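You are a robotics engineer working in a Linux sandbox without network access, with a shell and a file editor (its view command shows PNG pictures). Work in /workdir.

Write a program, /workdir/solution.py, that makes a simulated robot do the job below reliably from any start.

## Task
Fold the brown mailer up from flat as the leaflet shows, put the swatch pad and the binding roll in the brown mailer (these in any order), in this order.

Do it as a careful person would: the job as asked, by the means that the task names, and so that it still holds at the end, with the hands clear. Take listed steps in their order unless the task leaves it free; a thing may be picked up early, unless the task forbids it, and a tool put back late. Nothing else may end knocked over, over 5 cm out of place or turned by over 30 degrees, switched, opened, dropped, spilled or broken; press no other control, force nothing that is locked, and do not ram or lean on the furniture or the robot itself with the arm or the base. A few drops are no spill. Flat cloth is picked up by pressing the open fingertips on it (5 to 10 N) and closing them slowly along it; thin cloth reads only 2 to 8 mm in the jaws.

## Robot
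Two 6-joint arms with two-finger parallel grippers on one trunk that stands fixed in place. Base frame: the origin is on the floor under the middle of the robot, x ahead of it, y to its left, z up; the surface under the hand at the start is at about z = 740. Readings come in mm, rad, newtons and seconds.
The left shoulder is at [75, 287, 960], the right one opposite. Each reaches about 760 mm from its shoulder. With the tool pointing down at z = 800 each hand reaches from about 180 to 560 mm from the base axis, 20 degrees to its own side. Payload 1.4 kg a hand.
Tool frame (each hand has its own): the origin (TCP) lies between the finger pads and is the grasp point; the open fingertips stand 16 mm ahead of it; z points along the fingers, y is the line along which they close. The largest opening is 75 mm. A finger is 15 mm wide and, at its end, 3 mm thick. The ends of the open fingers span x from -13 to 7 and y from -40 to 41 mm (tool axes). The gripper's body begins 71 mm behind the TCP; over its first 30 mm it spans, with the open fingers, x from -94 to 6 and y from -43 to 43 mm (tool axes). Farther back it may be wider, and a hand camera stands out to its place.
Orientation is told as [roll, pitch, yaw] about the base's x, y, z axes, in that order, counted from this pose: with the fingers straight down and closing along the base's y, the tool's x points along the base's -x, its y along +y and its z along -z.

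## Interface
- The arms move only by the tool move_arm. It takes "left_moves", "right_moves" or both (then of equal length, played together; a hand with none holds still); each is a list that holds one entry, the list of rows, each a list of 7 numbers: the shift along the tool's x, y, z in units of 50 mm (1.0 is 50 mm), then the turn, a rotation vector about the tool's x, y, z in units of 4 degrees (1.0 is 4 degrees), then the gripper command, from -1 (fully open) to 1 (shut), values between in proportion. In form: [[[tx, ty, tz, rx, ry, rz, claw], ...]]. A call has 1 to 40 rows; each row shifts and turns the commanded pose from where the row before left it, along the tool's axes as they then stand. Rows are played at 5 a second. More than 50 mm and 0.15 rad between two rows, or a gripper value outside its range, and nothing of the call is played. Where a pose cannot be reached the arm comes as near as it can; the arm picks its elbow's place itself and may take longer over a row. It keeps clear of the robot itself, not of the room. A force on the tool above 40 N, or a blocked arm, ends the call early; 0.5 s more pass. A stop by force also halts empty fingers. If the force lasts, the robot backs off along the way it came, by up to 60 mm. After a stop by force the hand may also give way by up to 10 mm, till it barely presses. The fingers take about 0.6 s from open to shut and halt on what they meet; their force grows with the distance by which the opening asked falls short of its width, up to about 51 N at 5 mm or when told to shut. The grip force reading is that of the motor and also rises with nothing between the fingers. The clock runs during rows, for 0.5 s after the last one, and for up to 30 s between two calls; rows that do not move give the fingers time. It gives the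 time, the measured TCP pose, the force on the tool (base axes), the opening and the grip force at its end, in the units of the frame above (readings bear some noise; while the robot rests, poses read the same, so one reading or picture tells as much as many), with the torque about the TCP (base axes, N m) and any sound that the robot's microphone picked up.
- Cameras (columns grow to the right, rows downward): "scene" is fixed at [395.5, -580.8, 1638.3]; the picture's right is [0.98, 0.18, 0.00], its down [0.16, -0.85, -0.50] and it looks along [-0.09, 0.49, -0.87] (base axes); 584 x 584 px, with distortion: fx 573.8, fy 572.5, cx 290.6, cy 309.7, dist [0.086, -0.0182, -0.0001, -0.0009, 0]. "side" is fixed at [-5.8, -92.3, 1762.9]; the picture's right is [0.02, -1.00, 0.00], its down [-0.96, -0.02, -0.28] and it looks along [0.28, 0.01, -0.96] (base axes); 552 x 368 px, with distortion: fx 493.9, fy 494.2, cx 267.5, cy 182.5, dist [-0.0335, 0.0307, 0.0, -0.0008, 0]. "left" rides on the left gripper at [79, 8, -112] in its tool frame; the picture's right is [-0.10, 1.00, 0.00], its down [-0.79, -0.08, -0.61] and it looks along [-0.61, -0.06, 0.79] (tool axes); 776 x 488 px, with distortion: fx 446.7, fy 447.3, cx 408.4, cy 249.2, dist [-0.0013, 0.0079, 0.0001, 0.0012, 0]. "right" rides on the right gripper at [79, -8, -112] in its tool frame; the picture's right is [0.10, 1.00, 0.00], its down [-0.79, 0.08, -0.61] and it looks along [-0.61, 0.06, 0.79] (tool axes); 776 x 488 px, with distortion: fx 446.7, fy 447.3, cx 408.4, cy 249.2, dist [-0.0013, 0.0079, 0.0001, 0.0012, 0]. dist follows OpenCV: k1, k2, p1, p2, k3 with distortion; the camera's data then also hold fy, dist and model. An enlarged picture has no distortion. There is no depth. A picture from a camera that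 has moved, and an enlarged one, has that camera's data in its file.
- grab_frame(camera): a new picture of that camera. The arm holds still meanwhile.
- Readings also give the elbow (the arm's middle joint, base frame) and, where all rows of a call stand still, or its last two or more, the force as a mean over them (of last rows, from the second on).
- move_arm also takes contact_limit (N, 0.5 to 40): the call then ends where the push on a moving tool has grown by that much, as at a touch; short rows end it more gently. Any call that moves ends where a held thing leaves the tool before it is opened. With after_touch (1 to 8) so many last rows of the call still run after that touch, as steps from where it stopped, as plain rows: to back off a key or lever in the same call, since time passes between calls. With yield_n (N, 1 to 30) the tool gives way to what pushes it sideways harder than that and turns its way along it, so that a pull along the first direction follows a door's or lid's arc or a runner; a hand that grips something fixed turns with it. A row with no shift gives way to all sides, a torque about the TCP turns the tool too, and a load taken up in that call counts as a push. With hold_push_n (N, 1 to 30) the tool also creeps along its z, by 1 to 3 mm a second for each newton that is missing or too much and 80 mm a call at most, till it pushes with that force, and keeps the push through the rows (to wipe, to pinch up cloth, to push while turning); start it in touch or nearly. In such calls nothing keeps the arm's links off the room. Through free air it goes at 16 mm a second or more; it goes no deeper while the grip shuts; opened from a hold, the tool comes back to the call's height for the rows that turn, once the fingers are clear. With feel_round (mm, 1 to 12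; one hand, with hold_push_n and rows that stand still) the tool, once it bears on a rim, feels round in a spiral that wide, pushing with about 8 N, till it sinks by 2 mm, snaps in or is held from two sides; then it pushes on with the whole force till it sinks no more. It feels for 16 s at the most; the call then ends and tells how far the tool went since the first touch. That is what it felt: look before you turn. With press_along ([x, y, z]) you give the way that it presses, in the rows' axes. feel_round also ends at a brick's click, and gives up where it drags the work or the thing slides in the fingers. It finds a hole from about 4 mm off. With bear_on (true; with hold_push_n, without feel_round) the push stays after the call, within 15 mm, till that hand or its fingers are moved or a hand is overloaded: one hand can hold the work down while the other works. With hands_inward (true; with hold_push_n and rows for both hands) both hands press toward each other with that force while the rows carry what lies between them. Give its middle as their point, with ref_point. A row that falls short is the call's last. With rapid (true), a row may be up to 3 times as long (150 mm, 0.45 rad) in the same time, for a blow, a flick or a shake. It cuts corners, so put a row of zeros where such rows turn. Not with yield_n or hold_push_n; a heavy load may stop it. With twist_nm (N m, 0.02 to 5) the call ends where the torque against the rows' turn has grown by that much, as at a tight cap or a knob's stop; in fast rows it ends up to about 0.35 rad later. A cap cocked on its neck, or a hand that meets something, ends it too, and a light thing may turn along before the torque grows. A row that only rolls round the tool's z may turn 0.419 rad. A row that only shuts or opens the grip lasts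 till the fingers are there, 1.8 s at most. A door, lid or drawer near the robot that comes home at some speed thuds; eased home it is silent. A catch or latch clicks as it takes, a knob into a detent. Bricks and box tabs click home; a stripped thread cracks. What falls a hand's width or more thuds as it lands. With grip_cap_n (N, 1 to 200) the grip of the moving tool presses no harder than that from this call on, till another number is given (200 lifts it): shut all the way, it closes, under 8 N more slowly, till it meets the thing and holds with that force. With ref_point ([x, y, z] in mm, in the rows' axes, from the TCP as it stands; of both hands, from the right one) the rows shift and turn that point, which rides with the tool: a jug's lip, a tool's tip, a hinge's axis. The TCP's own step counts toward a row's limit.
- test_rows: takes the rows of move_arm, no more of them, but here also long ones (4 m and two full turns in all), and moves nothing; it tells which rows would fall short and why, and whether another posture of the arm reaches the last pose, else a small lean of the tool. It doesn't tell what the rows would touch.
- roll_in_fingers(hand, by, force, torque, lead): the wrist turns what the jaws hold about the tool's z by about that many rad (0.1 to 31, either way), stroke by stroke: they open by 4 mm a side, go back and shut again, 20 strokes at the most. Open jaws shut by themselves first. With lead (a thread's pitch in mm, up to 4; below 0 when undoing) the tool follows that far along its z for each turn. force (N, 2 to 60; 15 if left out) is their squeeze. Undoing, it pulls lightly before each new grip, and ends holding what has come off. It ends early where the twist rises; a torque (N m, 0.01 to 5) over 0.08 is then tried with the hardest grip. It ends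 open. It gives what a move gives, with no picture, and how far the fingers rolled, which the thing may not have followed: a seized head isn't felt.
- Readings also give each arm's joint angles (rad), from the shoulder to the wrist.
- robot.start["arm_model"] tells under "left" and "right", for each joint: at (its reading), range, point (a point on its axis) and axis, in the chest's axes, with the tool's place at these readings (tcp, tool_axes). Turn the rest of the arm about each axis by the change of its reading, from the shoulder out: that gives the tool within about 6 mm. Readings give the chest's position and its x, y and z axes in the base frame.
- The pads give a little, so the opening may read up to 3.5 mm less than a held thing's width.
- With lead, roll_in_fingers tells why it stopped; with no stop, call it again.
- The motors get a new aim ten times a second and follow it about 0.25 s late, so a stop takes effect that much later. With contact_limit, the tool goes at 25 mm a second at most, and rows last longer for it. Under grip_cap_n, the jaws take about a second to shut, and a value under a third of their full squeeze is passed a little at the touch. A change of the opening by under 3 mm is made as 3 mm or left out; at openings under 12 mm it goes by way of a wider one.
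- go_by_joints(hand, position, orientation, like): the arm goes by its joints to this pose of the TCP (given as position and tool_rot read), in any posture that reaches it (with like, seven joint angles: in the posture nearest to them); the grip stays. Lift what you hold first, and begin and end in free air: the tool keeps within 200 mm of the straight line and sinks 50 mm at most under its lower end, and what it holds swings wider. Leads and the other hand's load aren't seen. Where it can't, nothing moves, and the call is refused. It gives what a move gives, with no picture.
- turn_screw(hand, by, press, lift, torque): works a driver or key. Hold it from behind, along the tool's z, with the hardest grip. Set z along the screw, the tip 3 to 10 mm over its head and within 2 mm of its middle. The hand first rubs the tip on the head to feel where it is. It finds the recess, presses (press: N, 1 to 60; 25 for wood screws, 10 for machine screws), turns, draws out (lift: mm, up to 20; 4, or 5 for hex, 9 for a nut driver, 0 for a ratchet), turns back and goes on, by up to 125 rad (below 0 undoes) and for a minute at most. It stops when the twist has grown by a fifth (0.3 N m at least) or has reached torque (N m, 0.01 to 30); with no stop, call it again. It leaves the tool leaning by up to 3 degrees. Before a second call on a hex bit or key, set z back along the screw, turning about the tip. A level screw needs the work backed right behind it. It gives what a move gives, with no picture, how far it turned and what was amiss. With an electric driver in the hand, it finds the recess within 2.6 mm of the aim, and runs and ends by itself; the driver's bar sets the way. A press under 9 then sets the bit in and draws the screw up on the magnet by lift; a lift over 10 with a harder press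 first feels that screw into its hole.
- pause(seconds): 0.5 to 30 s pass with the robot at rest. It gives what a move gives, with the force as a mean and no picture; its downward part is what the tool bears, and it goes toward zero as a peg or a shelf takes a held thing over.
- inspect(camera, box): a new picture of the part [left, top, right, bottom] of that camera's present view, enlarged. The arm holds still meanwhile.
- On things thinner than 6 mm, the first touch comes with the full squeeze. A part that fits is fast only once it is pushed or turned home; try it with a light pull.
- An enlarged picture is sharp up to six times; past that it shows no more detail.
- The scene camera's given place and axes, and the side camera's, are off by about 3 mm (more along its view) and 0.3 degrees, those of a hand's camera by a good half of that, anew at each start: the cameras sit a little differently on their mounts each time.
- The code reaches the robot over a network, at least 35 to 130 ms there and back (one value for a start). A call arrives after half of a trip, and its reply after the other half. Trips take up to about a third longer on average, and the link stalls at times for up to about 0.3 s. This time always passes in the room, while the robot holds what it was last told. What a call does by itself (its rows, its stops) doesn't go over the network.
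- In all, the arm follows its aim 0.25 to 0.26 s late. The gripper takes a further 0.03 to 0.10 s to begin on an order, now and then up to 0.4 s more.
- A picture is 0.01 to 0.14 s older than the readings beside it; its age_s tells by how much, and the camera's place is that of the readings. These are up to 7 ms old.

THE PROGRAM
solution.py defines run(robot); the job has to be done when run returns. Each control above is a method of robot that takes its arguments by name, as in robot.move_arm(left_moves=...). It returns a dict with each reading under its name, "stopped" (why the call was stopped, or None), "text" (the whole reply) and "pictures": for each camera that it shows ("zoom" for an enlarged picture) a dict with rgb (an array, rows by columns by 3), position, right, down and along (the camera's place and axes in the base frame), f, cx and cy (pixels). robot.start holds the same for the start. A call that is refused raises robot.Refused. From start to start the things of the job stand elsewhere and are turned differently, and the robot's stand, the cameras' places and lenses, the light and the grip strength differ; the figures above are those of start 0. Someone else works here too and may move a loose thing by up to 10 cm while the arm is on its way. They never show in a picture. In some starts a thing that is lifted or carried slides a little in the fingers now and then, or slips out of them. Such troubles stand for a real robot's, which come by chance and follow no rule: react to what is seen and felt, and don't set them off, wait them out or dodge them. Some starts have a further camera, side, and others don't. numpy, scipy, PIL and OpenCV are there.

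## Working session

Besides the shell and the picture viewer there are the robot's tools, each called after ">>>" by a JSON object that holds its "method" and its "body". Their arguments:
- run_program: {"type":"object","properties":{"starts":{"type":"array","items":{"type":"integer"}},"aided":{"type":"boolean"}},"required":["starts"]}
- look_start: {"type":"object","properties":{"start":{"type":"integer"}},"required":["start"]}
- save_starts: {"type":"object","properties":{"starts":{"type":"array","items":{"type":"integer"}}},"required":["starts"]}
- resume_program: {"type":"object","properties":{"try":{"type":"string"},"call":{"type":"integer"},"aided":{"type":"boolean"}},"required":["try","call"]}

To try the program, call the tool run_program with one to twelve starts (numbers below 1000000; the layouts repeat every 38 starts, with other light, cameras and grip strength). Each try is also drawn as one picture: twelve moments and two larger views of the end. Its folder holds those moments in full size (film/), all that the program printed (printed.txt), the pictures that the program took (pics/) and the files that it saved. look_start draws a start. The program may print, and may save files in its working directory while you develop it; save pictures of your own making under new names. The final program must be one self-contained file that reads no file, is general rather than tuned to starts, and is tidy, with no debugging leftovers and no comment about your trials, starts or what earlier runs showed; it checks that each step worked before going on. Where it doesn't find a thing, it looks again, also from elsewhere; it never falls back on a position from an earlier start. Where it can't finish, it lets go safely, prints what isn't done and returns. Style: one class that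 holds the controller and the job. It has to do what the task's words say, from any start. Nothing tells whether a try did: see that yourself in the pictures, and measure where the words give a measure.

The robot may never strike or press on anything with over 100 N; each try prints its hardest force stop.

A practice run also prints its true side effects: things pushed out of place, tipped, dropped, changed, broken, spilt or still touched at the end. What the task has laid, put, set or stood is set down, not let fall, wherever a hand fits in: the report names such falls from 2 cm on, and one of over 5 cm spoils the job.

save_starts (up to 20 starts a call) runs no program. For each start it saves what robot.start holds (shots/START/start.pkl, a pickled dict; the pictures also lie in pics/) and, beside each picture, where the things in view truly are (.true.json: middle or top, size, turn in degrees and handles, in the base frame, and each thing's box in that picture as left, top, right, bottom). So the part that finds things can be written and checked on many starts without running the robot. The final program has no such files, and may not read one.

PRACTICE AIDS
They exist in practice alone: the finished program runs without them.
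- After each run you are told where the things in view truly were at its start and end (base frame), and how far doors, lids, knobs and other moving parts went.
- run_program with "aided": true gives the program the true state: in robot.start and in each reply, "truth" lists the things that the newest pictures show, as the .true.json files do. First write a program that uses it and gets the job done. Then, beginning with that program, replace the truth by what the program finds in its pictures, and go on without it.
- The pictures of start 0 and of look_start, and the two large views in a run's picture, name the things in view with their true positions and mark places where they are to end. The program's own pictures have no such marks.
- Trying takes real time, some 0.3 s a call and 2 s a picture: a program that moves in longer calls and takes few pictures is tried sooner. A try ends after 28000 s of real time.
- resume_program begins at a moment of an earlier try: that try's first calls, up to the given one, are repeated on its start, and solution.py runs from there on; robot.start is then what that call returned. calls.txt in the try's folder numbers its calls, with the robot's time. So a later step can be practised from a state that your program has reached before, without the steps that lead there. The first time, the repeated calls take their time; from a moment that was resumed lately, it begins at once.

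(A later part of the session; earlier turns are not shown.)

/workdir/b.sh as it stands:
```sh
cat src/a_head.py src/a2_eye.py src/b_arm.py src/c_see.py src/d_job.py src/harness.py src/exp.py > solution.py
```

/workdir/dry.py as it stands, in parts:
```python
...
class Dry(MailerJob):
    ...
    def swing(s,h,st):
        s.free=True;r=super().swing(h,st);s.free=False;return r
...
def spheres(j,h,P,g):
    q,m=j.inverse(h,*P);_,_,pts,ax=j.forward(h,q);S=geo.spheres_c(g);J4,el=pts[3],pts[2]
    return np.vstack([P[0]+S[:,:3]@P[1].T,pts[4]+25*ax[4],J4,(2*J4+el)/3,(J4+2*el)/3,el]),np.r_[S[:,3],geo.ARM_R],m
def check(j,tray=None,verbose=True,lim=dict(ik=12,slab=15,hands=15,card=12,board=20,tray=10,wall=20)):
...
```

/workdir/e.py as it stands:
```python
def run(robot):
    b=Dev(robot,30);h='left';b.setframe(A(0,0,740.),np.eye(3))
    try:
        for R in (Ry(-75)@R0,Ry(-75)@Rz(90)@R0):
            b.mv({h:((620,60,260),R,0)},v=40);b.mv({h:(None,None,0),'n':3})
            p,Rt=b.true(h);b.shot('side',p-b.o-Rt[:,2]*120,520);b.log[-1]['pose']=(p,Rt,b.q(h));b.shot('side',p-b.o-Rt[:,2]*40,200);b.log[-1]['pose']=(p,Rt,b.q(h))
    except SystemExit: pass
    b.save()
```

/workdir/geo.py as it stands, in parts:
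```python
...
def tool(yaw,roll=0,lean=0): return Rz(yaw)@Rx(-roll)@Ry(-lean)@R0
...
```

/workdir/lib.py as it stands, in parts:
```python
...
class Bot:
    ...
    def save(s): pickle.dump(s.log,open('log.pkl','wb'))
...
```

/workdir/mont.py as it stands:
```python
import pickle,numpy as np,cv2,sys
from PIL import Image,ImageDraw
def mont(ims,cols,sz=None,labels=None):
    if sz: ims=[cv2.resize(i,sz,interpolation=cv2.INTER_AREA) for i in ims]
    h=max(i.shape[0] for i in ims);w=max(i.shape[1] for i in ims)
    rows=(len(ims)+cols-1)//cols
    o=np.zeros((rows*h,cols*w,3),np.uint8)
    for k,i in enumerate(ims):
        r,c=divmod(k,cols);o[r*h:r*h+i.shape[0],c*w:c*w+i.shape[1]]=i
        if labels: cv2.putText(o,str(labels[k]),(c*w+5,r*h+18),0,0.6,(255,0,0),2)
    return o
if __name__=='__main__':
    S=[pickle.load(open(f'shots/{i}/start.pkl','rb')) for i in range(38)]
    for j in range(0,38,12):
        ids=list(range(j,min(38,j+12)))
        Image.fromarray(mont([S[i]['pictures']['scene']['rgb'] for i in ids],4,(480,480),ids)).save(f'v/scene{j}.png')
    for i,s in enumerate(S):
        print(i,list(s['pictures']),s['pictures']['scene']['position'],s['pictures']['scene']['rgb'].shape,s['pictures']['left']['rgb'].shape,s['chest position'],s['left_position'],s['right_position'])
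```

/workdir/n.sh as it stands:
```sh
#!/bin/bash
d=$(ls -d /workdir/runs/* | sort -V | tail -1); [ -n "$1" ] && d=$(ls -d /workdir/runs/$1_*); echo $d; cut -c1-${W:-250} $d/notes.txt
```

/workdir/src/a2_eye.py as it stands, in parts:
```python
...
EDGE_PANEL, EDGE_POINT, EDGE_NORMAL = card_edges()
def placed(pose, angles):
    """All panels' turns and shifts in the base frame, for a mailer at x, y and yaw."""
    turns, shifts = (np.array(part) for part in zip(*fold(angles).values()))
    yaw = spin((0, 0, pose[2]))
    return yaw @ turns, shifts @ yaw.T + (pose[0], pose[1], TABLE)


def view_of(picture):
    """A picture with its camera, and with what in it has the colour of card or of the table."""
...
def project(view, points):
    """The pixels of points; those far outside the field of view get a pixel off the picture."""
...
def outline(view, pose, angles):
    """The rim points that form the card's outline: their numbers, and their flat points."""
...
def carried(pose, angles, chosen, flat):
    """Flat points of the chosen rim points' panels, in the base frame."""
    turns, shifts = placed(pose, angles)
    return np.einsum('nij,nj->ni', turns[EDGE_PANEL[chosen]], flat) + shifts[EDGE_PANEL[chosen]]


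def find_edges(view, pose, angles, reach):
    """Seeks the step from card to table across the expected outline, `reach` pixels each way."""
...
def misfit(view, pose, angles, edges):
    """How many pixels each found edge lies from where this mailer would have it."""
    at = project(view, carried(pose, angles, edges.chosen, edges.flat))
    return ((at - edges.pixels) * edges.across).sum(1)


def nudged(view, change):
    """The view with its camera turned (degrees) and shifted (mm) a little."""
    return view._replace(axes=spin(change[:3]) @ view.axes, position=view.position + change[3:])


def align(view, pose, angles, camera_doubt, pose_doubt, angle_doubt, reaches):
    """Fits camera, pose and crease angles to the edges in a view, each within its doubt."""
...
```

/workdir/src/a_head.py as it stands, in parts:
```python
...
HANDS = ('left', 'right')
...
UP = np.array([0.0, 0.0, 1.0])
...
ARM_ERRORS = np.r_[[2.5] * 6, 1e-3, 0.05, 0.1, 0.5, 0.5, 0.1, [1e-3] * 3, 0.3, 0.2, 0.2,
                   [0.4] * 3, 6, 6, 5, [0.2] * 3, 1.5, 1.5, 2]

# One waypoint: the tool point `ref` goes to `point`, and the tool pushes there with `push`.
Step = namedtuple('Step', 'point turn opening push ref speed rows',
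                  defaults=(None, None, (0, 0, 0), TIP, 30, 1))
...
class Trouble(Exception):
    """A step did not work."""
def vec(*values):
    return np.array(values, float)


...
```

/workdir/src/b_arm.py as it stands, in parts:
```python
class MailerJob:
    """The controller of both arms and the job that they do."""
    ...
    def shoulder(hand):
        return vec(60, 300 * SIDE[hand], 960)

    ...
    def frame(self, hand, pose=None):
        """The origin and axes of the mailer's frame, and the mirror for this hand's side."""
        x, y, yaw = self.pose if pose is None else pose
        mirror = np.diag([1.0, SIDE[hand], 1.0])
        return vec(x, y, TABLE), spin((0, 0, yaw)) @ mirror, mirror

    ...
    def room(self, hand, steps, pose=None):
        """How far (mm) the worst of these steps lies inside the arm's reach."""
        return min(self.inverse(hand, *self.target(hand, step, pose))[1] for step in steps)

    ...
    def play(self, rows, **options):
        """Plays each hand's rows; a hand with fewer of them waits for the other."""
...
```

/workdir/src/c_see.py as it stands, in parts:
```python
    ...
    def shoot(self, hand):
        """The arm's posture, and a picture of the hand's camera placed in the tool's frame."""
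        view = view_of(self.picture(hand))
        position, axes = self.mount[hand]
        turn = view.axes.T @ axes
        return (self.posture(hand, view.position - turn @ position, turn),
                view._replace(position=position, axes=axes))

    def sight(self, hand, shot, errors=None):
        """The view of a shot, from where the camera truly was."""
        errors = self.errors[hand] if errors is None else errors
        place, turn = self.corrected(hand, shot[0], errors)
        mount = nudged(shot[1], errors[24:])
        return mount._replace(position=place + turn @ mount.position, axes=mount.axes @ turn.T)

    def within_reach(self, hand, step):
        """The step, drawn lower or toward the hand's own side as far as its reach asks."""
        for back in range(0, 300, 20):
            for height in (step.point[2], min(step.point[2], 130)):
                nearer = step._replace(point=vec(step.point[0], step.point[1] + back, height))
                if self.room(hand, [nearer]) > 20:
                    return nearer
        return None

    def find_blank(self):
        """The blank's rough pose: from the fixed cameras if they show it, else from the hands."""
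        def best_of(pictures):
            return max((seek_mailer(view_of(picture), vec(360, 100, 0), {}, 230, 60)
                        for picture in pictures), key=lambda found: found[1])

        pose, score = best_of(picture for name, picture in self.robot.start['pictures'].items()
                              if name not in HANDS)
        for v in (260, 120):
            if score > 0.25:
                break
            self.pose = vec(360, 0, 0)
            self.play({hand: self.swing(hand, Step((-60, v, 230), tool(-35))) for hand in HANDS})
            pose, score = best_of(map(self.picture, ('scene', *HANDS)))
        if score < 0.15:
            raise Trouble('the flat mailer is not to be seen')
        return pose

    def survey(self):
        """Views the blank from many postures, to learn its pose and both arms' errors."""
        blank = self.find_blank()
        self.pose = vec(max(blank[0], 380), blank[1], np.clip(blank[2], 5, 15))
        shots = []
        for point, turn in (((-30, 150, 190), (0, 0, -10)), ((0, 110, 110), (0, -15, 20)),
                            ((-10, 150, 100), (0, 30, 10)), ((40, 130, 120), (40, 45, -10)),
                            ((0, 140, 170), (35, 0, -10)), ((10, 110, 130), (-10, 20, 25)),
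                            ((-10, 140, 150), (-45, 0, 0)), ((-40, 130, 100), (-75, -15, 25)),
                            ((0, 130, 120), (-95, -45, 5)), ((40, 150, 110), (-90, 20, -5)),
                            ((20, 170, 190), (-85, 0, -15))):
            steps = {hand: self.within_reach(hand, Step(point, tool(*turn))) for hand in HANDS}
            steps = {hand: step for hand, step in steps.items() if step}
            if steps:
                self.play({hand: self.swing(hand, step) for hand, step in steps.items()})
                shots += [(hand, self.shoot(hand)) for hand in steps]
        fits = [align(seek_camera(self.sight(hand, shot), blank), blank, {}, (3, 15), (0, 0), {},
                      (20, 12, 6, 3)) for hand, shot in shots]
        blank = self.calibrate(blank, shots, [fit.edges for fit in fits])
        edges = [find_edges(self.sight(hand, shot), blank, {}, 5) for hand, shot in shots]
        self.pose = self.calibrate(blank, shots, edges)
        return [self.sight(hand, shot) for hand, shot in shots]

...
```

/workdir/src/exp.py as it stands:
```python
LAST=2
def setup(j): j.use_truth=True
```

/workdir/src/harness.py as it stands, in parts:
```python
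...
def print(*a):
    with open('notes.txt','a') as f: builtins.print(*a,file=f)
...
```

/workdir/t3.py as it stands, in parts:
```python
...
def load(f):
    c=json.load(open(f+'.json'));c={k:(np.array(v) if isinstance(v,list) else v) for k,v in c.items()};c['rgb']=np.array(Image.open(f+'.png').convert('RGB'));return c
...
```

```bash
cd /workdir; cat geo.py | cut -c1-220 | head -60; cat > t30.py <<'E'
from dry import *
j=Dry(25,(410,125,12))
V=(((-30, 150, 190), (0, 0, -10)), ((0, 110, 110), (0, -15, 20)),
                            ((-10, 150, 100), (0, 30, 10)), ((40, 130, 120), (40, 45, -10)),
                            ((0, 140, 170), (35, 0, -10)), ((10, 110, 130), (-10, 20, 25)),
                            ((-10, 140, 150), (-45, 0, 0)), ((-40, 130, 100), (-75, -15, 25)),
                            ((0, 130, 120), (-95, -45, 5)), ((40, 150, 110), (-90, 20, -5)),
                            ((20, 170, 190), (-85, 0, -15)))
for p,t in V:
    steps = {hand: j.within_reach(hand, Step(p, tool(*t))) for hand in HANDS}
    steps = {hand: step for hand, step in steps.items() if step}
    j.play({hand: j.swing(hand, step) for hand, step in steps.items()})
    A=[spheres(j,h,j.aim[h],75) for h in HANDS]
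    print(p,t,[s.point for s in steps.values()],round((np.linalg.norm(A[0][0][:,None]-A[1][0],axis=2)-A[0][1][:,None]-A[1][1]).min()))
E
python3 t30.py
```

```text
import numpy as np, cv2, pickle
from scipy.spatial import cKDTree
from scipy.spatial.transform import Rotation as Rot
np.set_printoptions(precision=1,suppress=True,linewidth=200)
A=lambda *a: np.array(a,float)
Z=A(0,0,1);R0=np.diag([-1.,1.,-1.]);MIR=np.diag([1.,-1,1]);rad=np.radians
def rv(v): return cv2.Rodrigues(np.asarray(v,float))[0]
def Rx(d): return rv([rad(d),0,0])
def Ry(d): return rv([0,rad(d),0])
def Rz(d): return rv([0,0,rad(d)])
def tool(yaw,roll=0,lean=0): return Rz(yaw)@Rx(-roll)@Ry(-lean)@R0
LO=A(-2.58,-1.53,.035,-1.535,.035,-2.059);HI=A(3.0,2.05,3.05,1.535,3.1,2.059)
def ik(side,p,R):
    """p (n,3), R (n,3,3) -> q (n,6), margin (n,), arm points (n,4,3)"""
    W=p-R@A(43.8,0,166.4)-A(60,300*side,960);az=np.arctan2(W[:,1],W[:,0]);e=np.stack([np.cos(az),np.sin(az),0*az],1);t=np.stack([-e[:,1],e[:,0],0*az],1)
    a=R[:,:,2];q5=np.arcsin(np.clip((a*t).sum(1),-1,1));phi=np.arctan2(-a[:,2],(a*e).sum(1))
    f=e*np.cos(phi)[:,None]-Z*np.sin(phi)[:,None];up=np.cross(f,t)
    q6=np.arctan2(-(R[:,:,1]*up).sum(1),-(R[:,:,0]*up).sum(1))
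    J4=W-74*f;r=(J4*e).sum(1)-20;z=J4[:,2];D=np.hypot(r,z);L1,L2=264,252.2
    g=np.arccos(np.clip((D*D-L1*L1-L2*L2)/(2*L1*L2),-1,1));q3=g+0.2408
    q2=np.arctan2(r,z)-np.arctan2(L2*np.sin(g),L1+L2*np.cos(g));q4=phi-q2-q3+np.pi/2
    q=np.stack([-az,q2,q3,q4,q5+np.pi/2,q6],1)
    m=np.minimum(np.minimum(q-LO,HI-q).min(1)*200,L1+L2-D)
    o=A(60,300*side,960);el=e*(20+L1*np.sin(q2))[:,None]+Z*(L1*np.cos(q2))[:,None]
    return q,m,np.stack([W+25*up,J4,(2*J4+el)/3,(J4+2*el)/3,el],1)+o
ARM_R=A(45,42,38,38,48)
def spheres(w):
    S=[]
    for s,r in ((2,1.6),(9,2.2),(18,3),(30,4.5),(44,7),(60,10)):
        for x in np.linspace(6-r,-6-s+1.4*r,3+int(s>15)+int(s>40)):
            S+=[(x,k*(w/2+r),16-s,r) for k in(1,-1)]
    S+=[(x,k*(w/2+11),16-77,12) for x in(-80,-55,-30,-4) for k in(1,-1)]
    S+=[(x,y,16-90,13) for x in(-81,-56,-30,-4) for y in(-35,-12,12,35)]
    S+=[(-80,0,16-113,19)]+[(-44,0,16-s,30) for s in(115,145,180)]+[(86,0,16-140,24)]+[(x,0,16-142,12) for x in(0,25,50)]
    return np.array(S)
def panels():
    P={'base':(None,None,None,[(-64,-103.3),(64,-103.3),(64,103.3),(-64,103.3)]),
       'F':('base',(-64,0),(0,1),[(-122,-101.4),(-64,-101.4),(-64,101.4),(-122,101.4)]),
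       'B':('base',(64,0),(0,-1),[(64,-101.4),(122,-101.4),(122,101.4),(64,101.4)]),
       'lid':('B',(122,0),(0,-1),[(122,-93),(247,-93),(247,93),(122,93)]),
       'tk':('lid',(247,0),(0,-1),[(247,-88),(278,-88),(295.5,-77),(299,-65),(299,65),(295.5,77),(278,88),(247,88)])}
    for s,n in((1,'L'),(-1,'R')):
        def add(k,par,v,poly): P[n+k]=(par,(0,s*v),(s,0),[(a,s*b) for a,b in poly])
        ear=[(67,100),(120,100),(117.7,135),(104,161),(70,161),(67,157)]
        add('fe','F',100,[(-a,b) for a,b in ear]);add('be','B',100,ear)
        add('w','lid',92,[(126,92),(129,104),(138,117),(155,129.5),(178,142),(223,142),(240,92)])
        add('O','base',103.3,[(-65.4,103.3),(65.4,103.3),(65.4,161.3),(-65.4,161.3)])
        add('T',n+'O',161.3,[(-65.4,161.3),(65.4,161.3),(62,168),(-62,168)])
        add('I',n+'T',168,[(-62,168),(62,168),(58.7,225),(-58.7,225)])
    return P
PAN=panels()
def fold(ang):
    T={}
    for n,(par,h,ax,_) in PAN.items():
        if par is None: T[n]=np.eye(3),np.zeros(3);continue
        R=rv(A(*ax,0)*rad(ang.get(n,0)));c=A(*h,1.4);Rp,tp=T[par];T[n]=Rp@R,tp+Rp@(c-R@c)
    return T
def inside(poly,P):
    a=np.array(poly,float);b=np.roll(a,-1,0);c=(b-a)[:,0]*(P[...,None,1]-a[:,1])-(b-a)[:,1]*(P[...,None,0]-a[:,0])
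    return (c>=0).all(-1)|(c<=0).all(-1)
(-30, 150, 190) (0, 0, -10) [array([-30., 150., 190.])] 309
(0, 110, 110) (0, -15, 20) [array([  0., 110., 110.]), array([  0., 110., 110.])] 6
(-10, 150, 100) (0, 30, 10) [array([-10., 150., 100.]), array([-10., 150., 100.])] 230
(40, 130, 120) (40, 45, -10) [array([ 40., 130., 120.]), array([ 40., 130., 120.])] 212
(0, 140, 170) (35, 0, -10) [array([  0., 140., 170.])] 214
(10, 110, 130) (-10, 20, 25) [array([ 10., 110., 130.]), array([ 10., 110., 130.])] 146
(-10, 140, 150) (-45, 0, 0) [array([-10., 140., 150.]), array([-10., 200., 130.])] 136
(-40, 130, 100) (-75, -15, 25) [array([-40., 130., 100.]), array([-40., 130., 100.])] 121
(0, 130, 120) (-95, -45, 5) [array([  0., 130., 120.]), array([  0., 130., 120.])] 95
(40, 150, 110) (-90, 20, -5) [array([ 40., 210., 110.])] 167
(20, 170, 190) (-85, 0, -15) [array([ 20., 170., 190.]), array([ 20., 290., 130.])] 180
```

```bash
cd /workdir; python3 - <<'E'
p='src/c_see.py';s=open(p).read()
a=s.index('    def within_reach');b=s.index('    def find_blank')
s=s[:a]+'''    def within_reach(self, hand, step):
        """The step, drawn lower or toward the hand's shoulder as far as its reach asks."""
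        origin, axes, _ = self.frame(hand)
        home = ((self.shoulder(hand) + (150, 0, 0) - origin) @ axes - step.point) * (1, 1, 0)
        for back in np.arange(0, 1, 0.05):
            for height in (step.point[2], min(step.point[2], 130)):
                nearer = step._replace(point=vec(*step.point[:2], height) + back * home)
                if self.room(hand, [nearer]) > 20:
                    return nearer
        raise Trouble(f'the {hand} hand cannot get above the mailer')

'''+s[b:]
a=s.index('        for point, turn in (((-30');b=s.index('        fits = [align')
s=s[:a]+'''        for point, turn in SURVEY:
            step = Step(point, tool(*turn))
            self.play({hand: self.swing(hand, self.within_reach(hand, step)) for hand in HANDS})
            shots += [(hand, self.shoot(hand)) for hand in HANDS]
'''+s[b:]
open(p,'w').write(s)
p='src/a_head.py';s=open(p).read()
s=s.replace('''# One waypoint''','''# The places, and the tool's yaw, roll and lean, from which the hands view the flat blank.
SURVEY = (((-30, 150, 170), (0, 0, -5)), ((0, 160, 110), (0, -12, 20)),
          ((-10, 120, 100), (0, 35, 10)), ((40, 120, 120), (40, 45, -10)),
          ((0, 140, 150), (35, 10, 0)), ((10, 90, 120), (-10, 20, 35)),
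          ((-10, 140, 150), (-45, 0, 5)), ((-40, 110, 100), (-80, -15, 30)),
          ((0, 130, 120), (-95, -45, 5)), ((40, 140, 110), (-90, 20, 0)),
          ((20, 170, 170), (-85, 0, -10)))

# One waypoint''')
open(p,'w').write(s)
E
cat > t30.py <<'E'
from dry import *
L=pickle.load(open('layouts.pkl','rb'))
for k,l in L.items():
    b=l['M'];j=Dry(k,(max(b[0],380),b[1],np.clip(b[2],5,15)));back=[]
    try:
      for p,t in SURVEY:
        st={h:j.within_reach(h,Step(p,tool(*t))) for h in HANDS};back.append(max(np.linalg.norm(s.point[:2]-p[:2]) for s in st.values()))
        n=len(j.rec);R={h:j.swing(h,st[h]) for h in HANDS}
        # both hands move together
        a=j.rec[n:n+len(R['left'])];c=j.rec[n+len(R['left']):]
        for i in range(max(len(a),len(c))):
            P={'left':a[min(i,len(a)-1)]['P']['left'],'right':c[min(i,len(c)-1)]['P']['right']}
            for x in (a,c):
                if i<len(x): x[i]['P']=P
        j.play(R)
    except Trouble as e: print(e)
    print(k,round(j.robot.t),round(max(back)),'; '.join(f'{b} {c} {v[0]:.0f} {v[1]}' for (a,b,c),v in check(j,l['tray'],lim=dict(ik=5,slab=25,hands=35,card=25,board=30,tray=20,wall=30)).items()))
E
python3 t30.py
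```

```text
0 22 124 
1 22 271 
2 22 170 
3 22 193 
4 22 192 
5 22 133 
6 22 129 
7 22 283 
8 20 159 
9 21 220 
10 22 152 
11 22 219 
12 22 201 
13 22 119 
14 21 207 
15 22 197 
16 22 163 
17 22 208 
18 21 122 
19 22 145 
20 22 288 
21 22 259 
22 22 195 
23 22 184 
24 22 210 
25 21 180 
26 22 213 
27 20 254 
28 22 197 
29 21 100 
30 21 117 
31 22 114 
32 22 240 
33 22 236 
34 22 240 
35 22 162 
36 22 156 
37 22 222 
```

```bash
cd /workdir; sh b.sh
```

```text
(no output)
```

>>> {"method": "run_program", "body": {"starts": [25], "aided": true}}

```text
start 25: the program ran to its end; ended at 169 s after 90 calls; force stops 0; side effects: none; picture: runs/062_start25/film.png
truly, at the start (base frame, mm): brown mailer middle [410.0, 125.0, 741.0], turned -78.0 degrees; swatch pad middle [557.0, -105.0, 752.0], turned 164.0 degrees; brown mailer inside top [414.0, 126.0, 743.0], turned -78.0 degrees; binding roll middle [386.0, -208.0, 756.0], turned 56.0 degrees; brown mailer left outer wall middle [382.0, 254.0, 741.0], turned to 0.0 degrees (shut 90.0, open 0.0); brown mailer left wall top middle [375.0, 286.0, 741.0], turned to 0.0 degrees (shut 90.0, open 0.0); brown mailer left front ear middle [293.0, 231.0, 741.0], turned to 0.0 degrees (shut 90.0, open 0.0); brown mailer left back ear middle [472.0, 270.0, 741.0], turned to 0.0 degrees (shut 90.0, open 0.0); brown mailer left inner wall middle [368.0, 317.0, 741.0], turned to 0.0 degrees (shut 90.0, open 0.0); brown mailer front wall middle [320.0, 105.0, 741.0], turned to 0.0 degrees (shut 90.0, open 0.0); brown mailer right inner wall middle [452.0, -67.0, 741.0], turned to 0.0 degrees (shut 90.0, open 0.0); brown mailer back wall middle [501.0, 145.0, 741.0], turned to 0.0 degrees (shut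 90.0, open 0.0); brown mailer right front ear middle [348.0, -20.0, 741.0], turned to -0.0 degrees (shut 90.0, open 0.0); brown mailer right wall top middle [445.0, -36.0, 741.0], turned to 0.0 degrees (shut 90.0, open 0.0); brown mailer right outer wall middle [439.0, -5.0, 741.0], turned to 0.0 degrees (shut 90.0, open 0.0); brown mailer left lid wing middle [568.0, 276.0, 741.0], turned to 0.0 degrees (shut 90.0, open 0.0)
truly, at the end (base frame, mm): brown mailer middle [418.0, 124.0, 742.0], turned -80.0 degrees; swatch pad middle [559.0, -107.0, 752.0], turned 164.0 degrees; brown mailer inside top [422.0, 125.0, 743.0], turned -80.0 degrees; binding roll middle [386.0, -208.0, 756.0], turned 56.0 degrees; brown mailer right front ear middle [351.0, -18.0, 749.0], turned to -0.0 degrees (shut 90.0, open 0.0); brown mailer front wall middle [328.0, 109.0, 749.0], turned to 14.7 degrees (shut 90.0, open 0.0); brown mailer right outer wall middle [441.0, -6.0, 742.0], turned to 0.0 degrees (shut 90.0, open 0.0); brown mailer right wall top middle [447.0, -38.0, 742.0], turned to -0.0 degrees (shut 90.0, open 0.0); brown mailer left inner wall middle [385.0, 318.0, 743.0], turned to -0.0 degrees (shut 90.0, open 0.0); brown mailer left wall top middle [390.0, 287.0, 742.0], turned to -0.0 degrees (shut 90.0, open 0.0); brown mailer right inner wall middle [452.0, -69.0, 742.0], turned to 0.0 degrees (shut 90.0, open 0.0); brown mailer left outer wall middle [396.0, 255.0, 742.0], turned to 0.8 degrees (shut 90.0, open 0.0); brown mailer left front ear middle [307.0, 236.0, 749.0], turned to 0.4 degrees (shut 90.0, open 0.0); brown mailer right back ear middle [531.0, 14.0, 742.0], turned to 0.0 degrees (shut 90.0, open 0.0); brown mailer back wall middle [510.0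, 140.0, 742.0], turned to 0.0 degrees (shut 90.0, open 0.0); brown mailer left back ear middle [487.0, 267.0, 742.0], turned to 0.6 degrees (shut 90.0, open 0.0)
truly, parts that move: brown mailer left outer wall turns from 90 (shut) to 0 (open) degrees: 0 at the start, 0 to 0.9 on the way, 0.8 at the end; brown mailer left wall top turns from 90 (shut) to 0 (open) degrees: 0 at the start, 0 to 0.1 on the way, -0 at the end; brown mailer left front ear turns from 90 (shut) to 0 (open) degrees: 0 at the start, 0 to 0.5 on the way, 0.4 at the end; brown mailer left back ear turns from 90 (shut) to 0 (open) degrees: 0 at the start, 0 to 0.6 on the way, 0.6 at the end; brown mailer left inner wall turns from 90 (shut) to 0 (open) degrees: 0 at the start, 0 to 0 on the way, -0 at the end; brown mailer front wall turns from 90 (shut) to 0 (open) degrees: 0 at the start, 0 to 39 on the way, 14.7 at the end; brown mailer right inner wall turns from 90 (shut) to 0 (open) degrees: 0 at the start, 0 to 0 on the way, 0 at the end; brown mailer back wall turns from 90 (shut) to 0 (open) degrees: 0 at the start, -0.1 to 0.5 on the way, 0 at the end
```

```bash
cd /workdir; W=200 ./n.sh
```

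```text
/workdir/runs/062_start25
== stage 0 at 0.0
survey [394.6 118.6  11.2] gauge [-15.6  -6.3  -1.1] cpu 56
== stage 1 at 29.4
[64] look22: l(86,112,92) e(-1,0,1) F(-4,2,-1) g75/0   
[67] down: l(83,114,2) e(-3,2,1) F(2,-2,28) g75/0   
[68] shut: l(81,114,3) e(-2,2,1) F(4,-2,29) g71/14   
[70] roll10: l(69,115,6) e(-14,3,-2) F(0,-1,29) g53/0   
[71] roll20: l(65,116,9) e(-17,4,-5) F(0,-2,29) g49/0   
[72] roll30: l(61,118,11) e(-18,6,-9) F(-3,-1,32) g49/0   
[78] held: l(61,118,11) e(-18,6,-9) F(-2,-1,28) g49/0   
[81] look23: l(85,113,92) e(-1,1,-1) F(0,0,0) g75/0   
[83] look24: l(-89,64,92) e(0,-1,0) F(2,-2,0) g75/0   
[86] down: l(-94,67,2) e(-5,2,1) F(-1,-3,29) g75/0   
[87] shut: l(-92,68,2) e(-6,3,1) F(-2,-3,29) g69/14   
[88] roll10: l(-88,65,11) e(-2,0,2) F(-6,-4,32) g69/10 front=15  
[90] roll20: l(-83,64,17) e(1,-1,2) F(-4,-3,32) g68/12 front=27  
[92] roll30: l(-80,64,22) e(2,-1,2) F(-1,-3,31) g66/8 front=39  
[98] held: l(-82,64,19) e(0,-1,-1) F(-2,-1,24) g50/0 front=15 M[ 2.4  0.4 -0.3] 
[101] look25: l(-90,65,93) e(-1,0,0) F(0,0,-1) g74/0  M[ 2.4  0.6 -0.3] 
== stage 2 at 103.3
[107] look26: r(-60,66,90) e(0,1,0) F(0,-1,1) g0/35   
[113] look27: l(163,190,90) e(-2,0,0) F(0,0,0) g27/0   
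[116] under: l(187,125,8) e(6,3,4) F(1,1,1) g0/0  M[ 3.7 -1.6 -2. ] 
[117] sweep30: l(184,121,17) e(-2,-1,2) F(0,0,-3) g0/0  M[ 3.7 -1.6 -2. ] 
[118] sweep50: l(170,120,56) e(-3,-2,0) F(2,0,0) g0/0  M[ 3.7 -1.6 -2. ] 
[120] sweep70: l(133,120,92) e(-5,-2,-1) F(-1,0,-1) g0/0  M[ 3.6 -1.6 -2. ] 
[122] sweep90: l(83,121,111) e(-6,-1,-3) F(3,0,0) g0/0  M[ 3.7 -1.6 -2.1] 
[124] sweep110: l(34,121,109) e(-6,-1,-3) F(1,0,1) g0/0  M[ 3.8 -1.6 -2.1] 
[125] sweep130: l(-7,123,89) e(-6,1,-4) F(1,1,1) g0/0  M[ 3.9 -1.6 -2.1] 
[127] slide0.25: l(-2,108,78) e(-10,2,-2) F(-3,-1,1) g0/0  M[ 3.9 -1.6 -2.1] 
[128] slide0.5: l(8,93,65) e(-10,2,-1) F(-1,0,-1) g0/0  M[ 4.  -1.6 -2. ] 
[130] slide0.75: l(18,77,53) e(-11,2,0) F(-1,0,0) g0/0  M[ 4.1 -1.6 -2.1] 
[131] slide1: l(26,63,38) e(-13,3,-2) F(1,-1,0) g0/0  M[ 4.1 -1.6 -2.1] 
[135] over f14 short-27.2: l(-13,72,21) e(-40,12,-8) F(0,1,0) g0/0  M[ 4.1 -1.6 -2.1] 
[139] over f5 short-11.4: l(11,64,25) e(-16,4,-4) F(1,-1,0) g0/0  M[ 4.2 -1.6 -2. ] 
[142] over f5 short-11.3: l(11,64,25) e(-16,4,-4) F(1,-1,-1) g0/0  M[ 4.2 -1.6 -2. ] 
[146] over f5 short-11.3: l(11,64,25) e(-16,4,-4) F(0,0,0) g0/0  M[ 4.2 -1.6 -2. ] 
[149] over f5 short-11.3: l(11,64,25) e(-16,4,-4) F(1,0,-1) g0/0  M[ 4.2 -1.6 -2. ] 
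[152] over f5 short-11.2: l(11,64,25) e(-16,4,-4) F(-1,-1,0) g0/0  M[ 4.2 -1.6 -2. ] 
[156] over f5 short-11.2: l(11,64,25) e(-16,4,-4) F(0,-1,1) g0/0  M[ 4.2 -1.6 -2. ] 
[163] back: l(114,123,106) e(-1,1,0) F(-2,-1,1) g0/0  M[ 4.4 -1.7 -2. ] 
[167] look28: l(0,210,150) e(0,0,0) F(0,0,-2) g0/0  M[ 4.3 -1.6 -2. ] 
== stage 3 at 169.2
```

```bash
cd /workdir; cat > off.py <<'E'
import sys,pickle,glob,time
src=''.join(open('src/'+f).read() for f in('a_head.py','a2_eye.py','b_arm.py','c_see.py','d_job.py'));exec(src)
from mont import mont
from PIL import Image
np.set_printoptions(precision=1,suppress=True,linewidth=200)
def rundir(r=None):
    return glob.glob(f'runs/{int(r):03d}_*')[0] if r else sorted(glob.glob('runs/*'))[-1]
def load(r=None):
    d=rundir(r);return pickle.load(open(d+'/log.pkl','rb')),pickle.load(open(d+'/states.pkl','rb'))
def job(state):
    j=MailerJob.__new__(MailerJob);j.__dict__.update(pickle.loads(pickle.dumps(state)));return j
def shot_of(e): return e['posture'],view_of(e['pic'])._replace(position=e['mount'][0],axes=e['mount'][1])
def view_at(e): return view_of(e['pic'])._replace(position=e['view'][0],axes=e['view'][1])
def draw(img,view,pose,angles,col=(0,255,0),all_=False):
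    img=np.ascontiguousarray(img)
    if all_:
        T,S=placed(pose,angles);P=np.einsum('nij,nj->ni',T[EDGE_PANEL],EDGE_POINT+UP*1.4)+S[EDGE_PANEL]
    else:
        ch,fl=outline(view,pose,angles);P=carried(pose,angles,ch,fl)
    for p in project(view,P):
        if abs(p).max()<3000: cv2.circle(img,(int(p[0]*8),int(p[1]*8)),10,col,-1,cv2.LINE_AA,3)
    return img
def show(ims,n=3,w=520,tags=None):
    ims=[cv2.resize(m,(w,int(w*m.shape[0]/m.shape[1])),interpolation=cv2.INTER_AREA) for m in ims]
    Image.fromarray(mont(ims,n,None,tags or [str(i) for i in range(len(ims))])).save('v/a.png')
E
cat > t31.py <<'E'
from off import *
L,S=load(62);j=job(S[1])
for h in HANDS: print(h,(j.errors[h]/ARM_ERRORS))
ims=[]
for i,e in enumerate(L):
    v=j.sight(e['cam'],shot_of(e));pose=j.pose if i<22 else e['tpose'];an={} if i<22 else e['tangles']
    ed=find_edges(v,pose,an,12);m=misfit(v,pose,an,ed)
    f=align(v,pose,an,(0,0),(10,3),{},(12,6,3))
    print(i,e['cam'],len(m),'med %.1f'%np.median(abs(m)),f.pose-pose,len(f.edges.chosen),f.pose_doubt)
    if i<22: ims.append(draw(e['pic']['rgb'].copy(),v,pose,an))
show(ims,5,330)
E
python3 t31.py
```

```text
left [-0.4 -0.2  0.5  0.7  0.2 -0.3  0.   1.5  0.   1.   2.1 -0.  -0.   0.   0.   0.3  0.8 -0.6 -0.4 -3.5 -0.1 -0.1 -0.1 -0.5 -1.   0.1 -0.2 -0.7 -1.2  0.6]
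right [-0.4 -0.1  0.7  2.1  0.1  1.5 -0.   1.6 -0.4  1.2  1.  -0.   0.  -0.   0.   0.2  1.4 -0.5  0.6 -5.3 -0.   0.1  0.1 -2.  -1.3 -0.8 -0.6 -2.1 -0.4  2. ]
0 left 157 med 0.5 [-0.1 -0.5 -0. ] 153 [0.2 0.2 0.1]
1 right 151 med 0.6 [ 0.3 -0.6 -0. ] 143 [0.2 0.2 0.1]
2 left 118 med 0.4 [0.1 0.3 0. ] 116 [0.4 0.3 0.1]
3 right 81 med 0.5 [0.1 0.1 0. ] 73 [0.5 0.3 0.1]
4 left 141 med 0.2 [-0.1 -0.3  0.2] 140 [0.3 0.4 0.1]
5 right 128 med 0.4 [ 0.4  0.2 -0. ] 128 [0.4 0.1 0.1]
6 left 117 med 0.3 [ 0.6 -0.3  0.2] 117 [0.4 0.6 0.2]
7 right 118 med 0.6 [ 0.7  0.2 -0.2] 118 [0.3 0.2 0.1]
8 left 144 med 0.4 [0.2 0.3 0. ] 141 [0.2 0.2 0.1]
9 right 68 med 0.7 [-1.   0.5  0.1] 66 [0.5 0.3 0.2]
10 left 156 med 0.4 [-0.4 -0.5 -0. ] 154 [0.3 0.3 0.1]
11 right 135 med 0.4 [-0.8 -0.1  0. ] 133 [0.3 0.3 0.1]
12 left 180 med 0.3 [-0.   0.3 -0.1] 179 [0.2 0.3 0.1]
13 right 123 med 0.6 [-0.4 -0.2  0.3] 118 [0.2 0.3 0.1]
14 left 128 med 0.3 [ 0.1 -0.3  0. ] 127 [0.2 0.7 0.1]
15 right 93 med 0.5 [0.  0.3 0. ] 89 [0.3 0.3 0.2]
16 left 135 med 0.2 [-0.1 -0.  -0. ] 128 [0.2 0.3 0.1]
17 right 155 med 0.5 [-0.1 -0.2  0. ] 150 [0.2 0.2 0.1]
18 left 110 med 0.6 [-0.5  0.1 -0. ] 95 [0.2 0.2 0.1]
19 right 64 med 0.7 [-0.3 -0.6  0.1] 59 [0.4 0.2 0.2]
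20 left 123 med 0.5 [ 0.1 -0.6 -0. ] 121 [0.3 0.2 0.1]
21 right 94 med 0.5 [-0.1  0.3  0.1] 89 [0.3 0.2 0.1]
22 left 121 med 1.0 [0.8 0.3 0.1] 97 [0.2 0.2 0.1]
23 left 123 med 0.9 [ 0.9  0.4 -0. ] 63 [0.2 0.2 0.1]
24 left 74 med 2.4 [0.8 3.1 0.2] 67 [0.2 0.6 0.1]
25 left 73 med 3.0 [1.  3.5 0.2] 62 [0.2 0.6 0.1]
26 right 86 med 2.1 [ 3.  -2.9 -0.2] 67 [0.2 1.  0.2]
27 left 46 med 2.3 [ 3.2 -1.8  0.1] 44 [0.8 1.2 0.3]
28 left 147 med 0.7 [-0.6 -1.  -0.1] 140 [0.3 0.3 0.1]
```

View /workdir/v/a.png

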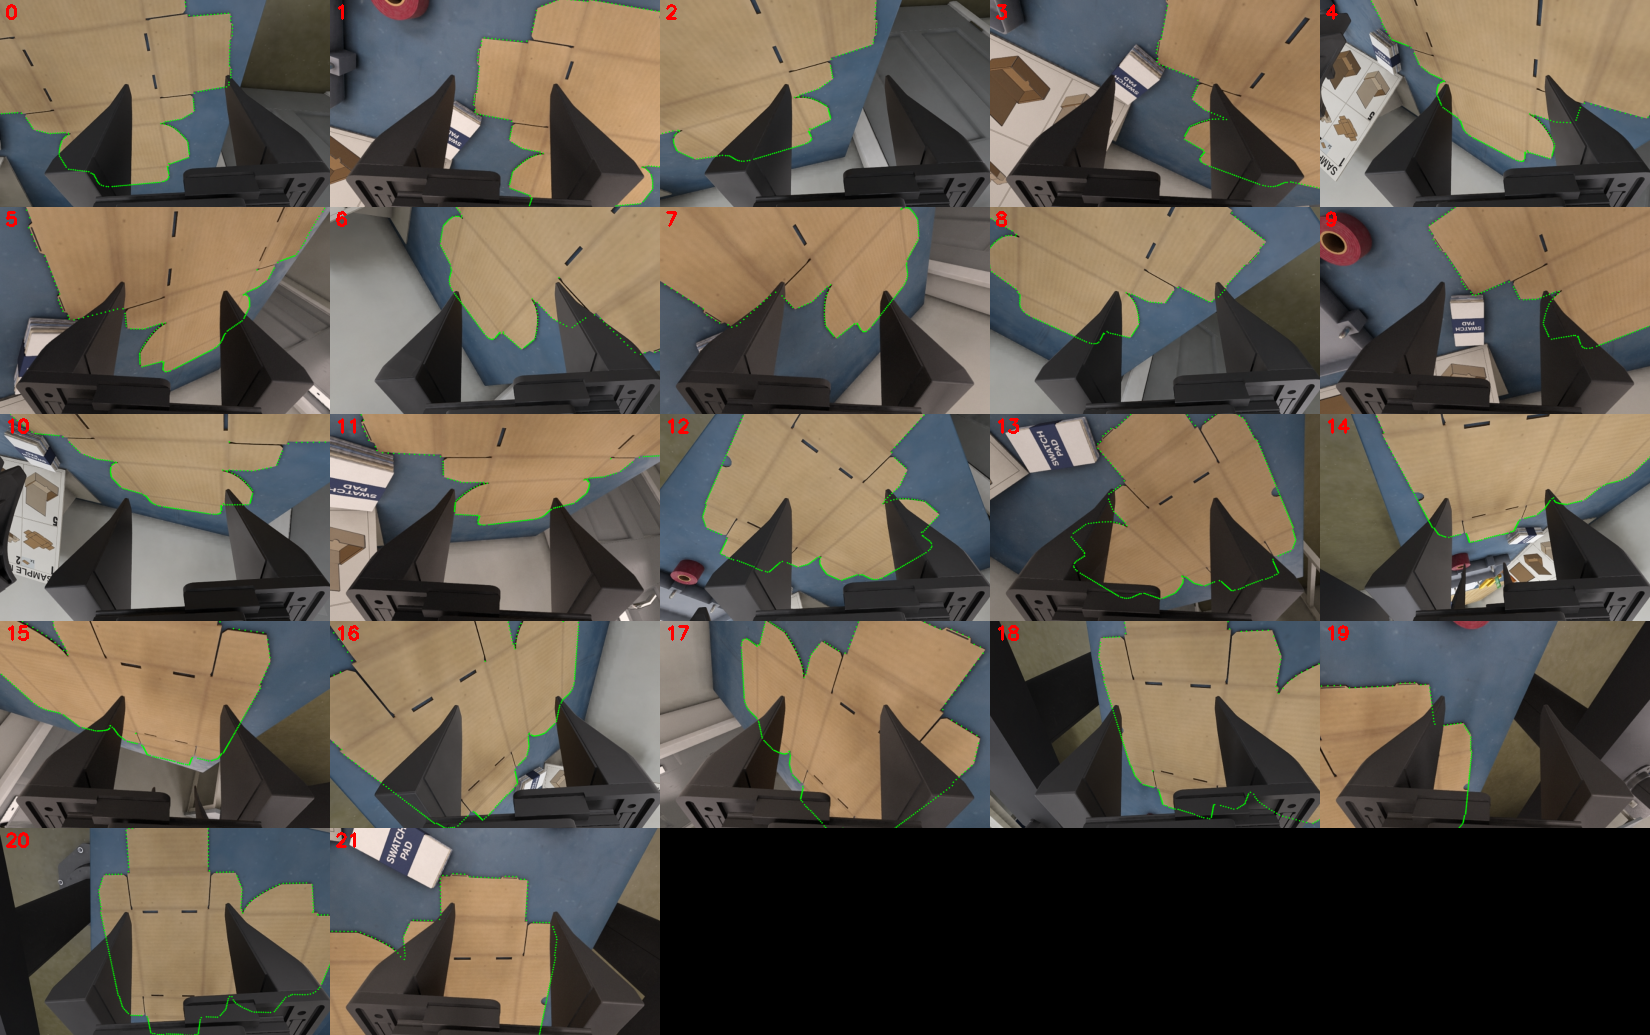

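```bash
cd /workdir; cat > t32.py <<'E'
from off import *
L,S=load(62);j=job(S[1]);ims=[]
for i in (22,13):
    e=L[i];h=e['cam'];m=shot_of(e)[1];g=e['reading'][h+'_grip_width']
    for s in(-1,1):
        P=np.array([(x,s*g/2,16) for x in(-6,5)])
        a=project(m,P);b=project(nudged(m,j.errors[h][24:]),P);c=a.mean(0).astype(int);k=8
        im=cv2.resize(e['pic']['rgb'][c[1]-30:c[1]+30,c[0]-30:c[0]+30],None,fx=k,fy=k,interpolation=cv2.INTER_CUBIC)
        for p,col in((a,(0,255,0)),(b,(255,0,0))):
            for q in p: cv2.circle(im,tuple(((q-c+30.5)*k).astype(int)),3,col,-1)
        ims.append(im);print(a,b)
show(ims,4,400)
E
python3 t32.py
```

```text
[[302.8 223.5]
 [294.8 196.3]] [[306.8 224.2]
 [298.9 196.6]]
[[520.8 205.5]
 [522.8 176.6]] [[527.4 205.8]
 [529.6 176.5]]
[[296.8 208.2]
 [294.9 179.5]] [[294.3 209.1]
 [292.3 179.4]]
[[513.7 225.5]
 [521.6 198.4]] [[518.5 226.6]
 [526.9 198.6]]
```

View /workdir/v/a.png

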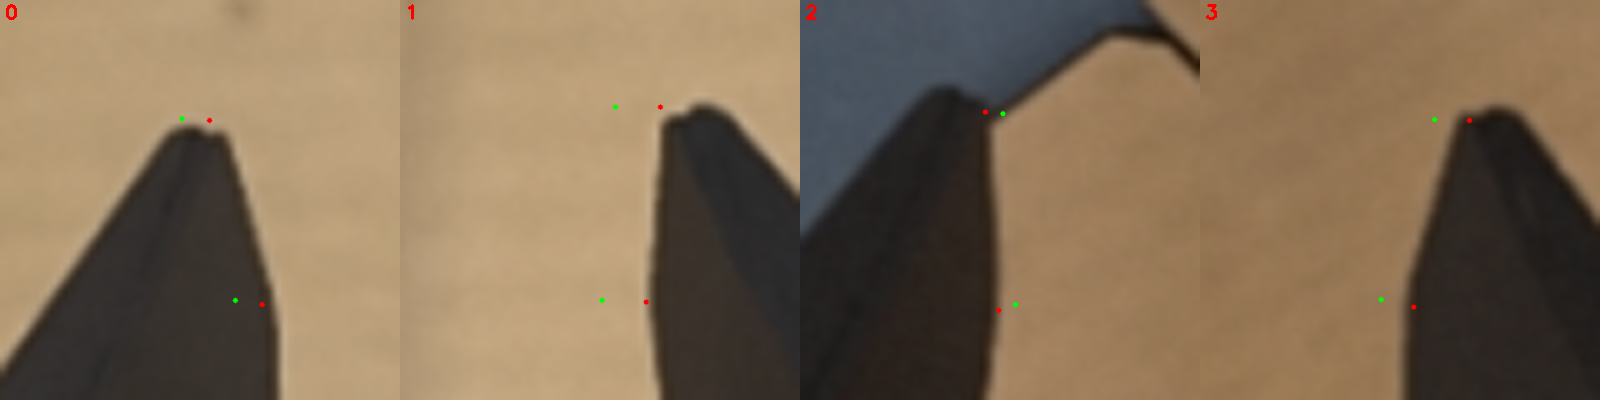

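```bash
cd /workdir; ls -t runs/05*/ | head -30; ls runs/055_start30; grep -n "def " e.py dev.py | cut -c1-200; grep -l "S lever\|def lever\|def slever" *.py runs/*/*.py 2>/dev/null | tail -5
```

```text
runs/059_start25/:
film
printed.txt
pics
solution.py
film.png

runs/058_start30/:
film
log.pkl
pics
state.pkl
printed.txt
solution.py
calls.txt
film.png

runs/057_start30/:
film
log.pkl
notes.txt
state.pkl
pics
printed.txt
solution.py
calls.txt
film.png

runs/056_start30/:
film
calls.txt
film
film.png
log.pkl
notes.txt
pics
printed.txt
solution.py
state.pkl
e.py:1:def run(robot):
dev.py:4:    def __init__(s,robot,k,res='*'):
dev.py:15:    def fr(s): s.setframe(*s.frame())
dev.py:16:    def mv(s,*a,**k):
dev.py:20:    def ang(s,n): return s.T['brown mailer '+n]['now']
dev.py:21:    def w(s,h): return s.last[h+'_grip_width']
dev.py:22:    def rp(s,tag,hands=('left','right'),ref=(0,0,16)):
dev.py:26:def ori(y,roll=0,n=None,lean=0):
dev.py:30:def squeeze(b,h,P,n,sg,rolls,cap=9,N=20,lat=0,lean=0,land=True,tilt=-1.8,span=69):
dev.py:32:    def rp(t): b.rp(t+' m%.2f r%.1f'%(b.Mf.T@A(*b.last[h+'_moment'])@np.cross(n,Z),np.degrees(np.arcsin(sg*b.true(h)[1][2,1]))),[h],ref())
dev.py:40:def transit(b,h,pt,R,g,ref=(0,0,16),up=130):
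dev.py:56:def lever(b,h,H,n,sg,a,r,steps,cap,N,lat=0,lean=0,bite=9,land=True,th0=0,tilt=-1.8,rep=1):
dev.py:59:    def rp(t): b.rp(t+' r%.0f'%(np.degrees(np.arcsin(sg*b.true(h)[1][2,1]))),[h],ref(b.w(h)))
dev.py:72:def D2(a): return A(np.cos(rad(a)),np.sin(rad(a)))
dev.py:73:def ear(b,h,su,sv,th,angles,R,d=42,hg=28,F=2):
dev.py:79:def chainpt(th,tau,s,off):
dev.py:82:def snd(r): 
dev.py:85:def hz(b,h,pt,size,tag=''):
dev.py:88:def rollchain(b,h,sv,O,fin=True,u=0,rep=True):
dev.py:91:    def st(p,a,g,r,v=8):
runs/054_start30/solution.py
runs/055_start30/solution.py
runs/056_start30/solution.py
runs/057_start30/solution.py
runs/058_start30/solution.py
```

```bash
cd /workdir; for r in 03 04; do for d in runs/${r}*; do echo "$d: $(grep -c . $d/notes.txt 2>/dev/null) $(head -2 $d/notes.txt 2>/dev/null | cut -c1-110 | tr '\n' '|')"; done; done
```

```text
runs/030_start30: 11 resumed /workdir/runs/025_start30/state.pkl 65.6|[72] ear90: l[-53.7 135.5  31.9] F[-5.2 12.7 14.8] g0 f0 | M[376, 55, 741] y-75 Lfe=32.8 F=93.9 Rfe=-26.6|
runs/031_start30: 11 resumed /workdir/runs/030_start30/state.pkl 108.6|[117] ear90: l[-27.7 101.2  39.8] F[-1.5  2.9 -1.1] g0 f42 | M[376, 55, 741] y-75 Lfe=94.9 F=84.1 LI=3.8 Rfe=-|
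runs/032_start30: 16 resumed /workdir/runs/025_start30/state.pkl 46.4|[53] held5 real3: l[-60.3  69.4  37.2] F[-5.  -1.   0.6] g75 f0 | M[376, 55, 741] y-75 F=93.9|
runs/033_start30: 11 resumed /workdir/runs/027_start30/state.pkl 20.5|[22] down r-2: r[  47.9 -114.    -3.7] F[ 1.3  0.2 24.6] g73 f0 | M[376, 55, 742] y-74 B=3.6 lid=-1|
runs/034_start30: 3 resumed /workdir/runs/033_start30/state.pkl 49.9|[58] claw: l[315.   28.3   9.4] F[3.2 2.2 1. ] g0 f41 | M[375, 58, 741] y-74 B=7.9 lid=-3|
runs/035_start30: 7 resumed /workdir/runs/025_start30/state.pkl 65.6|[73] ear: l[-84.2 138.7  29.8] F[1.1 2.8 2.4] g0 f0 | M[376, 55, 741] y-75 Lfe=-28.7 F=79.6 Rfe=-26.6|
runs/036_start30: 43 resumed /workdir/runs/031_start30/state.pkl 150.1|[153] (125, 80): l[ -0.9 128.2  77.9] F[-3.1  1.7 -0.2] g61 f1 | M[376, 55, 741] y-75 LI=9.8 LT=10 LO=67.8 Lfe|
runs/037_start30: 21 resumed /workdir/runs/036_start30/state.pkl 152.9|[154] (100, 97): l[ -0.7 104.   93.6] F[-0.7  2.  -1.5] g61 f0 | M[376, 55, 741] y-75 LI=9.4 LT=9.5 F=79 LO=83|
runs/038_start30: 8 resumed /workdir/runs/037_start30/state.pkl 185.6|[187] cap: l[ -0.4 100.2  21.3] F[-1.7  1.7  1.8] g9 f29 | M[376, 56, 741] y-75 LI=110.5 LO=90 LT=69.6 Lfe=89.|
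runs/039_start30: 9 resumed /workdir/runs/037_start30/state.pkl 171.2|[173] up: l[ 0.2 97.2 38.5] F[-0.4  0.  -2.6] g22 f2 | M[376, 55, 741] y-75 LT=65.2 LI=86.8 LO=88.2 Lfe=89.2 F|
runs/040_start30: 10 resumed /workdir/runs/037_start30/state.pkl 171.2|[175] there: r[-90.4 -54.6  49.3] F[0.  0.5 1.2] g0 f41 | M[376, 56, 742] y-75 LI=91 LO=88.7 LT=70.4 Lfe=89.3 |
runs/041_start30: 9 resumed /workdir/runs/039_start30/state.pkl 179.2|[183] there: r[-35.3  96.6  72.3] F[-2.4 -6.9  3.4] g0 f41 | M[374, 61, 741] y-75 LI=109.8 LO=90 LT=70.3 Lfe=8|
runs/042_start30: 8 resumed /workdir/runs/039_start30/state.pkl 179.2|[183] there: r[-39.2  99.5  73.3] F[-1.3 -1.2  1. ] g0 f41 | M[376, 55, 741] y-75 LI=109.9 LO=89.9 LT=70.1 Lfe|
runs/043_start30: 2 resumed /workdir/runs/039_start30/state.pkl 179.2|SHORT right row 22 (row 22: the arm would meet the other arm; short by 2.0 mm and 0.105 rad)|
runs/044_start30: 2 resumed /workdir/runs/039_start30/state.pkl 179.2|[185] there: r[ 29.7 -24.9  55.7] F[-3.  -1.4 -0.2] g75 f0 | M[376, 55, 741] y-75 LI=109.9 LO=89.9 LT=70.1 Lfe|
runs/045_start30: 17 resumed /workdir/runs/037_start30/state.pkl 171.2|[178] up: l[ 0.1 98.7 41.6] F[ 0.  -0.6 -3.4] g19 f2 | M[376, 55, 741] y-75 LT=62.3 LI=93.6 LO=88.5 Lfe=89.3 F|
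runs/046_start30: 2 resumed /workdir/runs/025_start30/state.pkl 35.0|SHORT left  row 2 (row 2: the arm would meet the robot's body; short by 21.0 mm and 0.0 rad)|
runs/047_start30: 8 resumed /workdir/runs/025_start30/state.pkl 35.0|[41] down: l[  1.1 228.8  -0.3] F[-1.2  1.   2.1] g75 f0 | M[375, 54, 741] y-74 F=24|
runs/048_start30: 8 resumed /workdir/runs/047_start30/state.pkl 41.1|[42] arc0: l[  0.3 223.1   0.6] F[ 1.   5.3 -0.2] g75 f0 | M[375, 54, 741] y-74 F=24|
runs/049_start30: 11 resumed /workdir/runs/047_start30/state.pkl 41.1|[42] arc0: l[  0.3 222.4   0.8] F[-1.9  8.2  0.3] g75 f0 | M[375, 54, 741] y-74 F=24|
```

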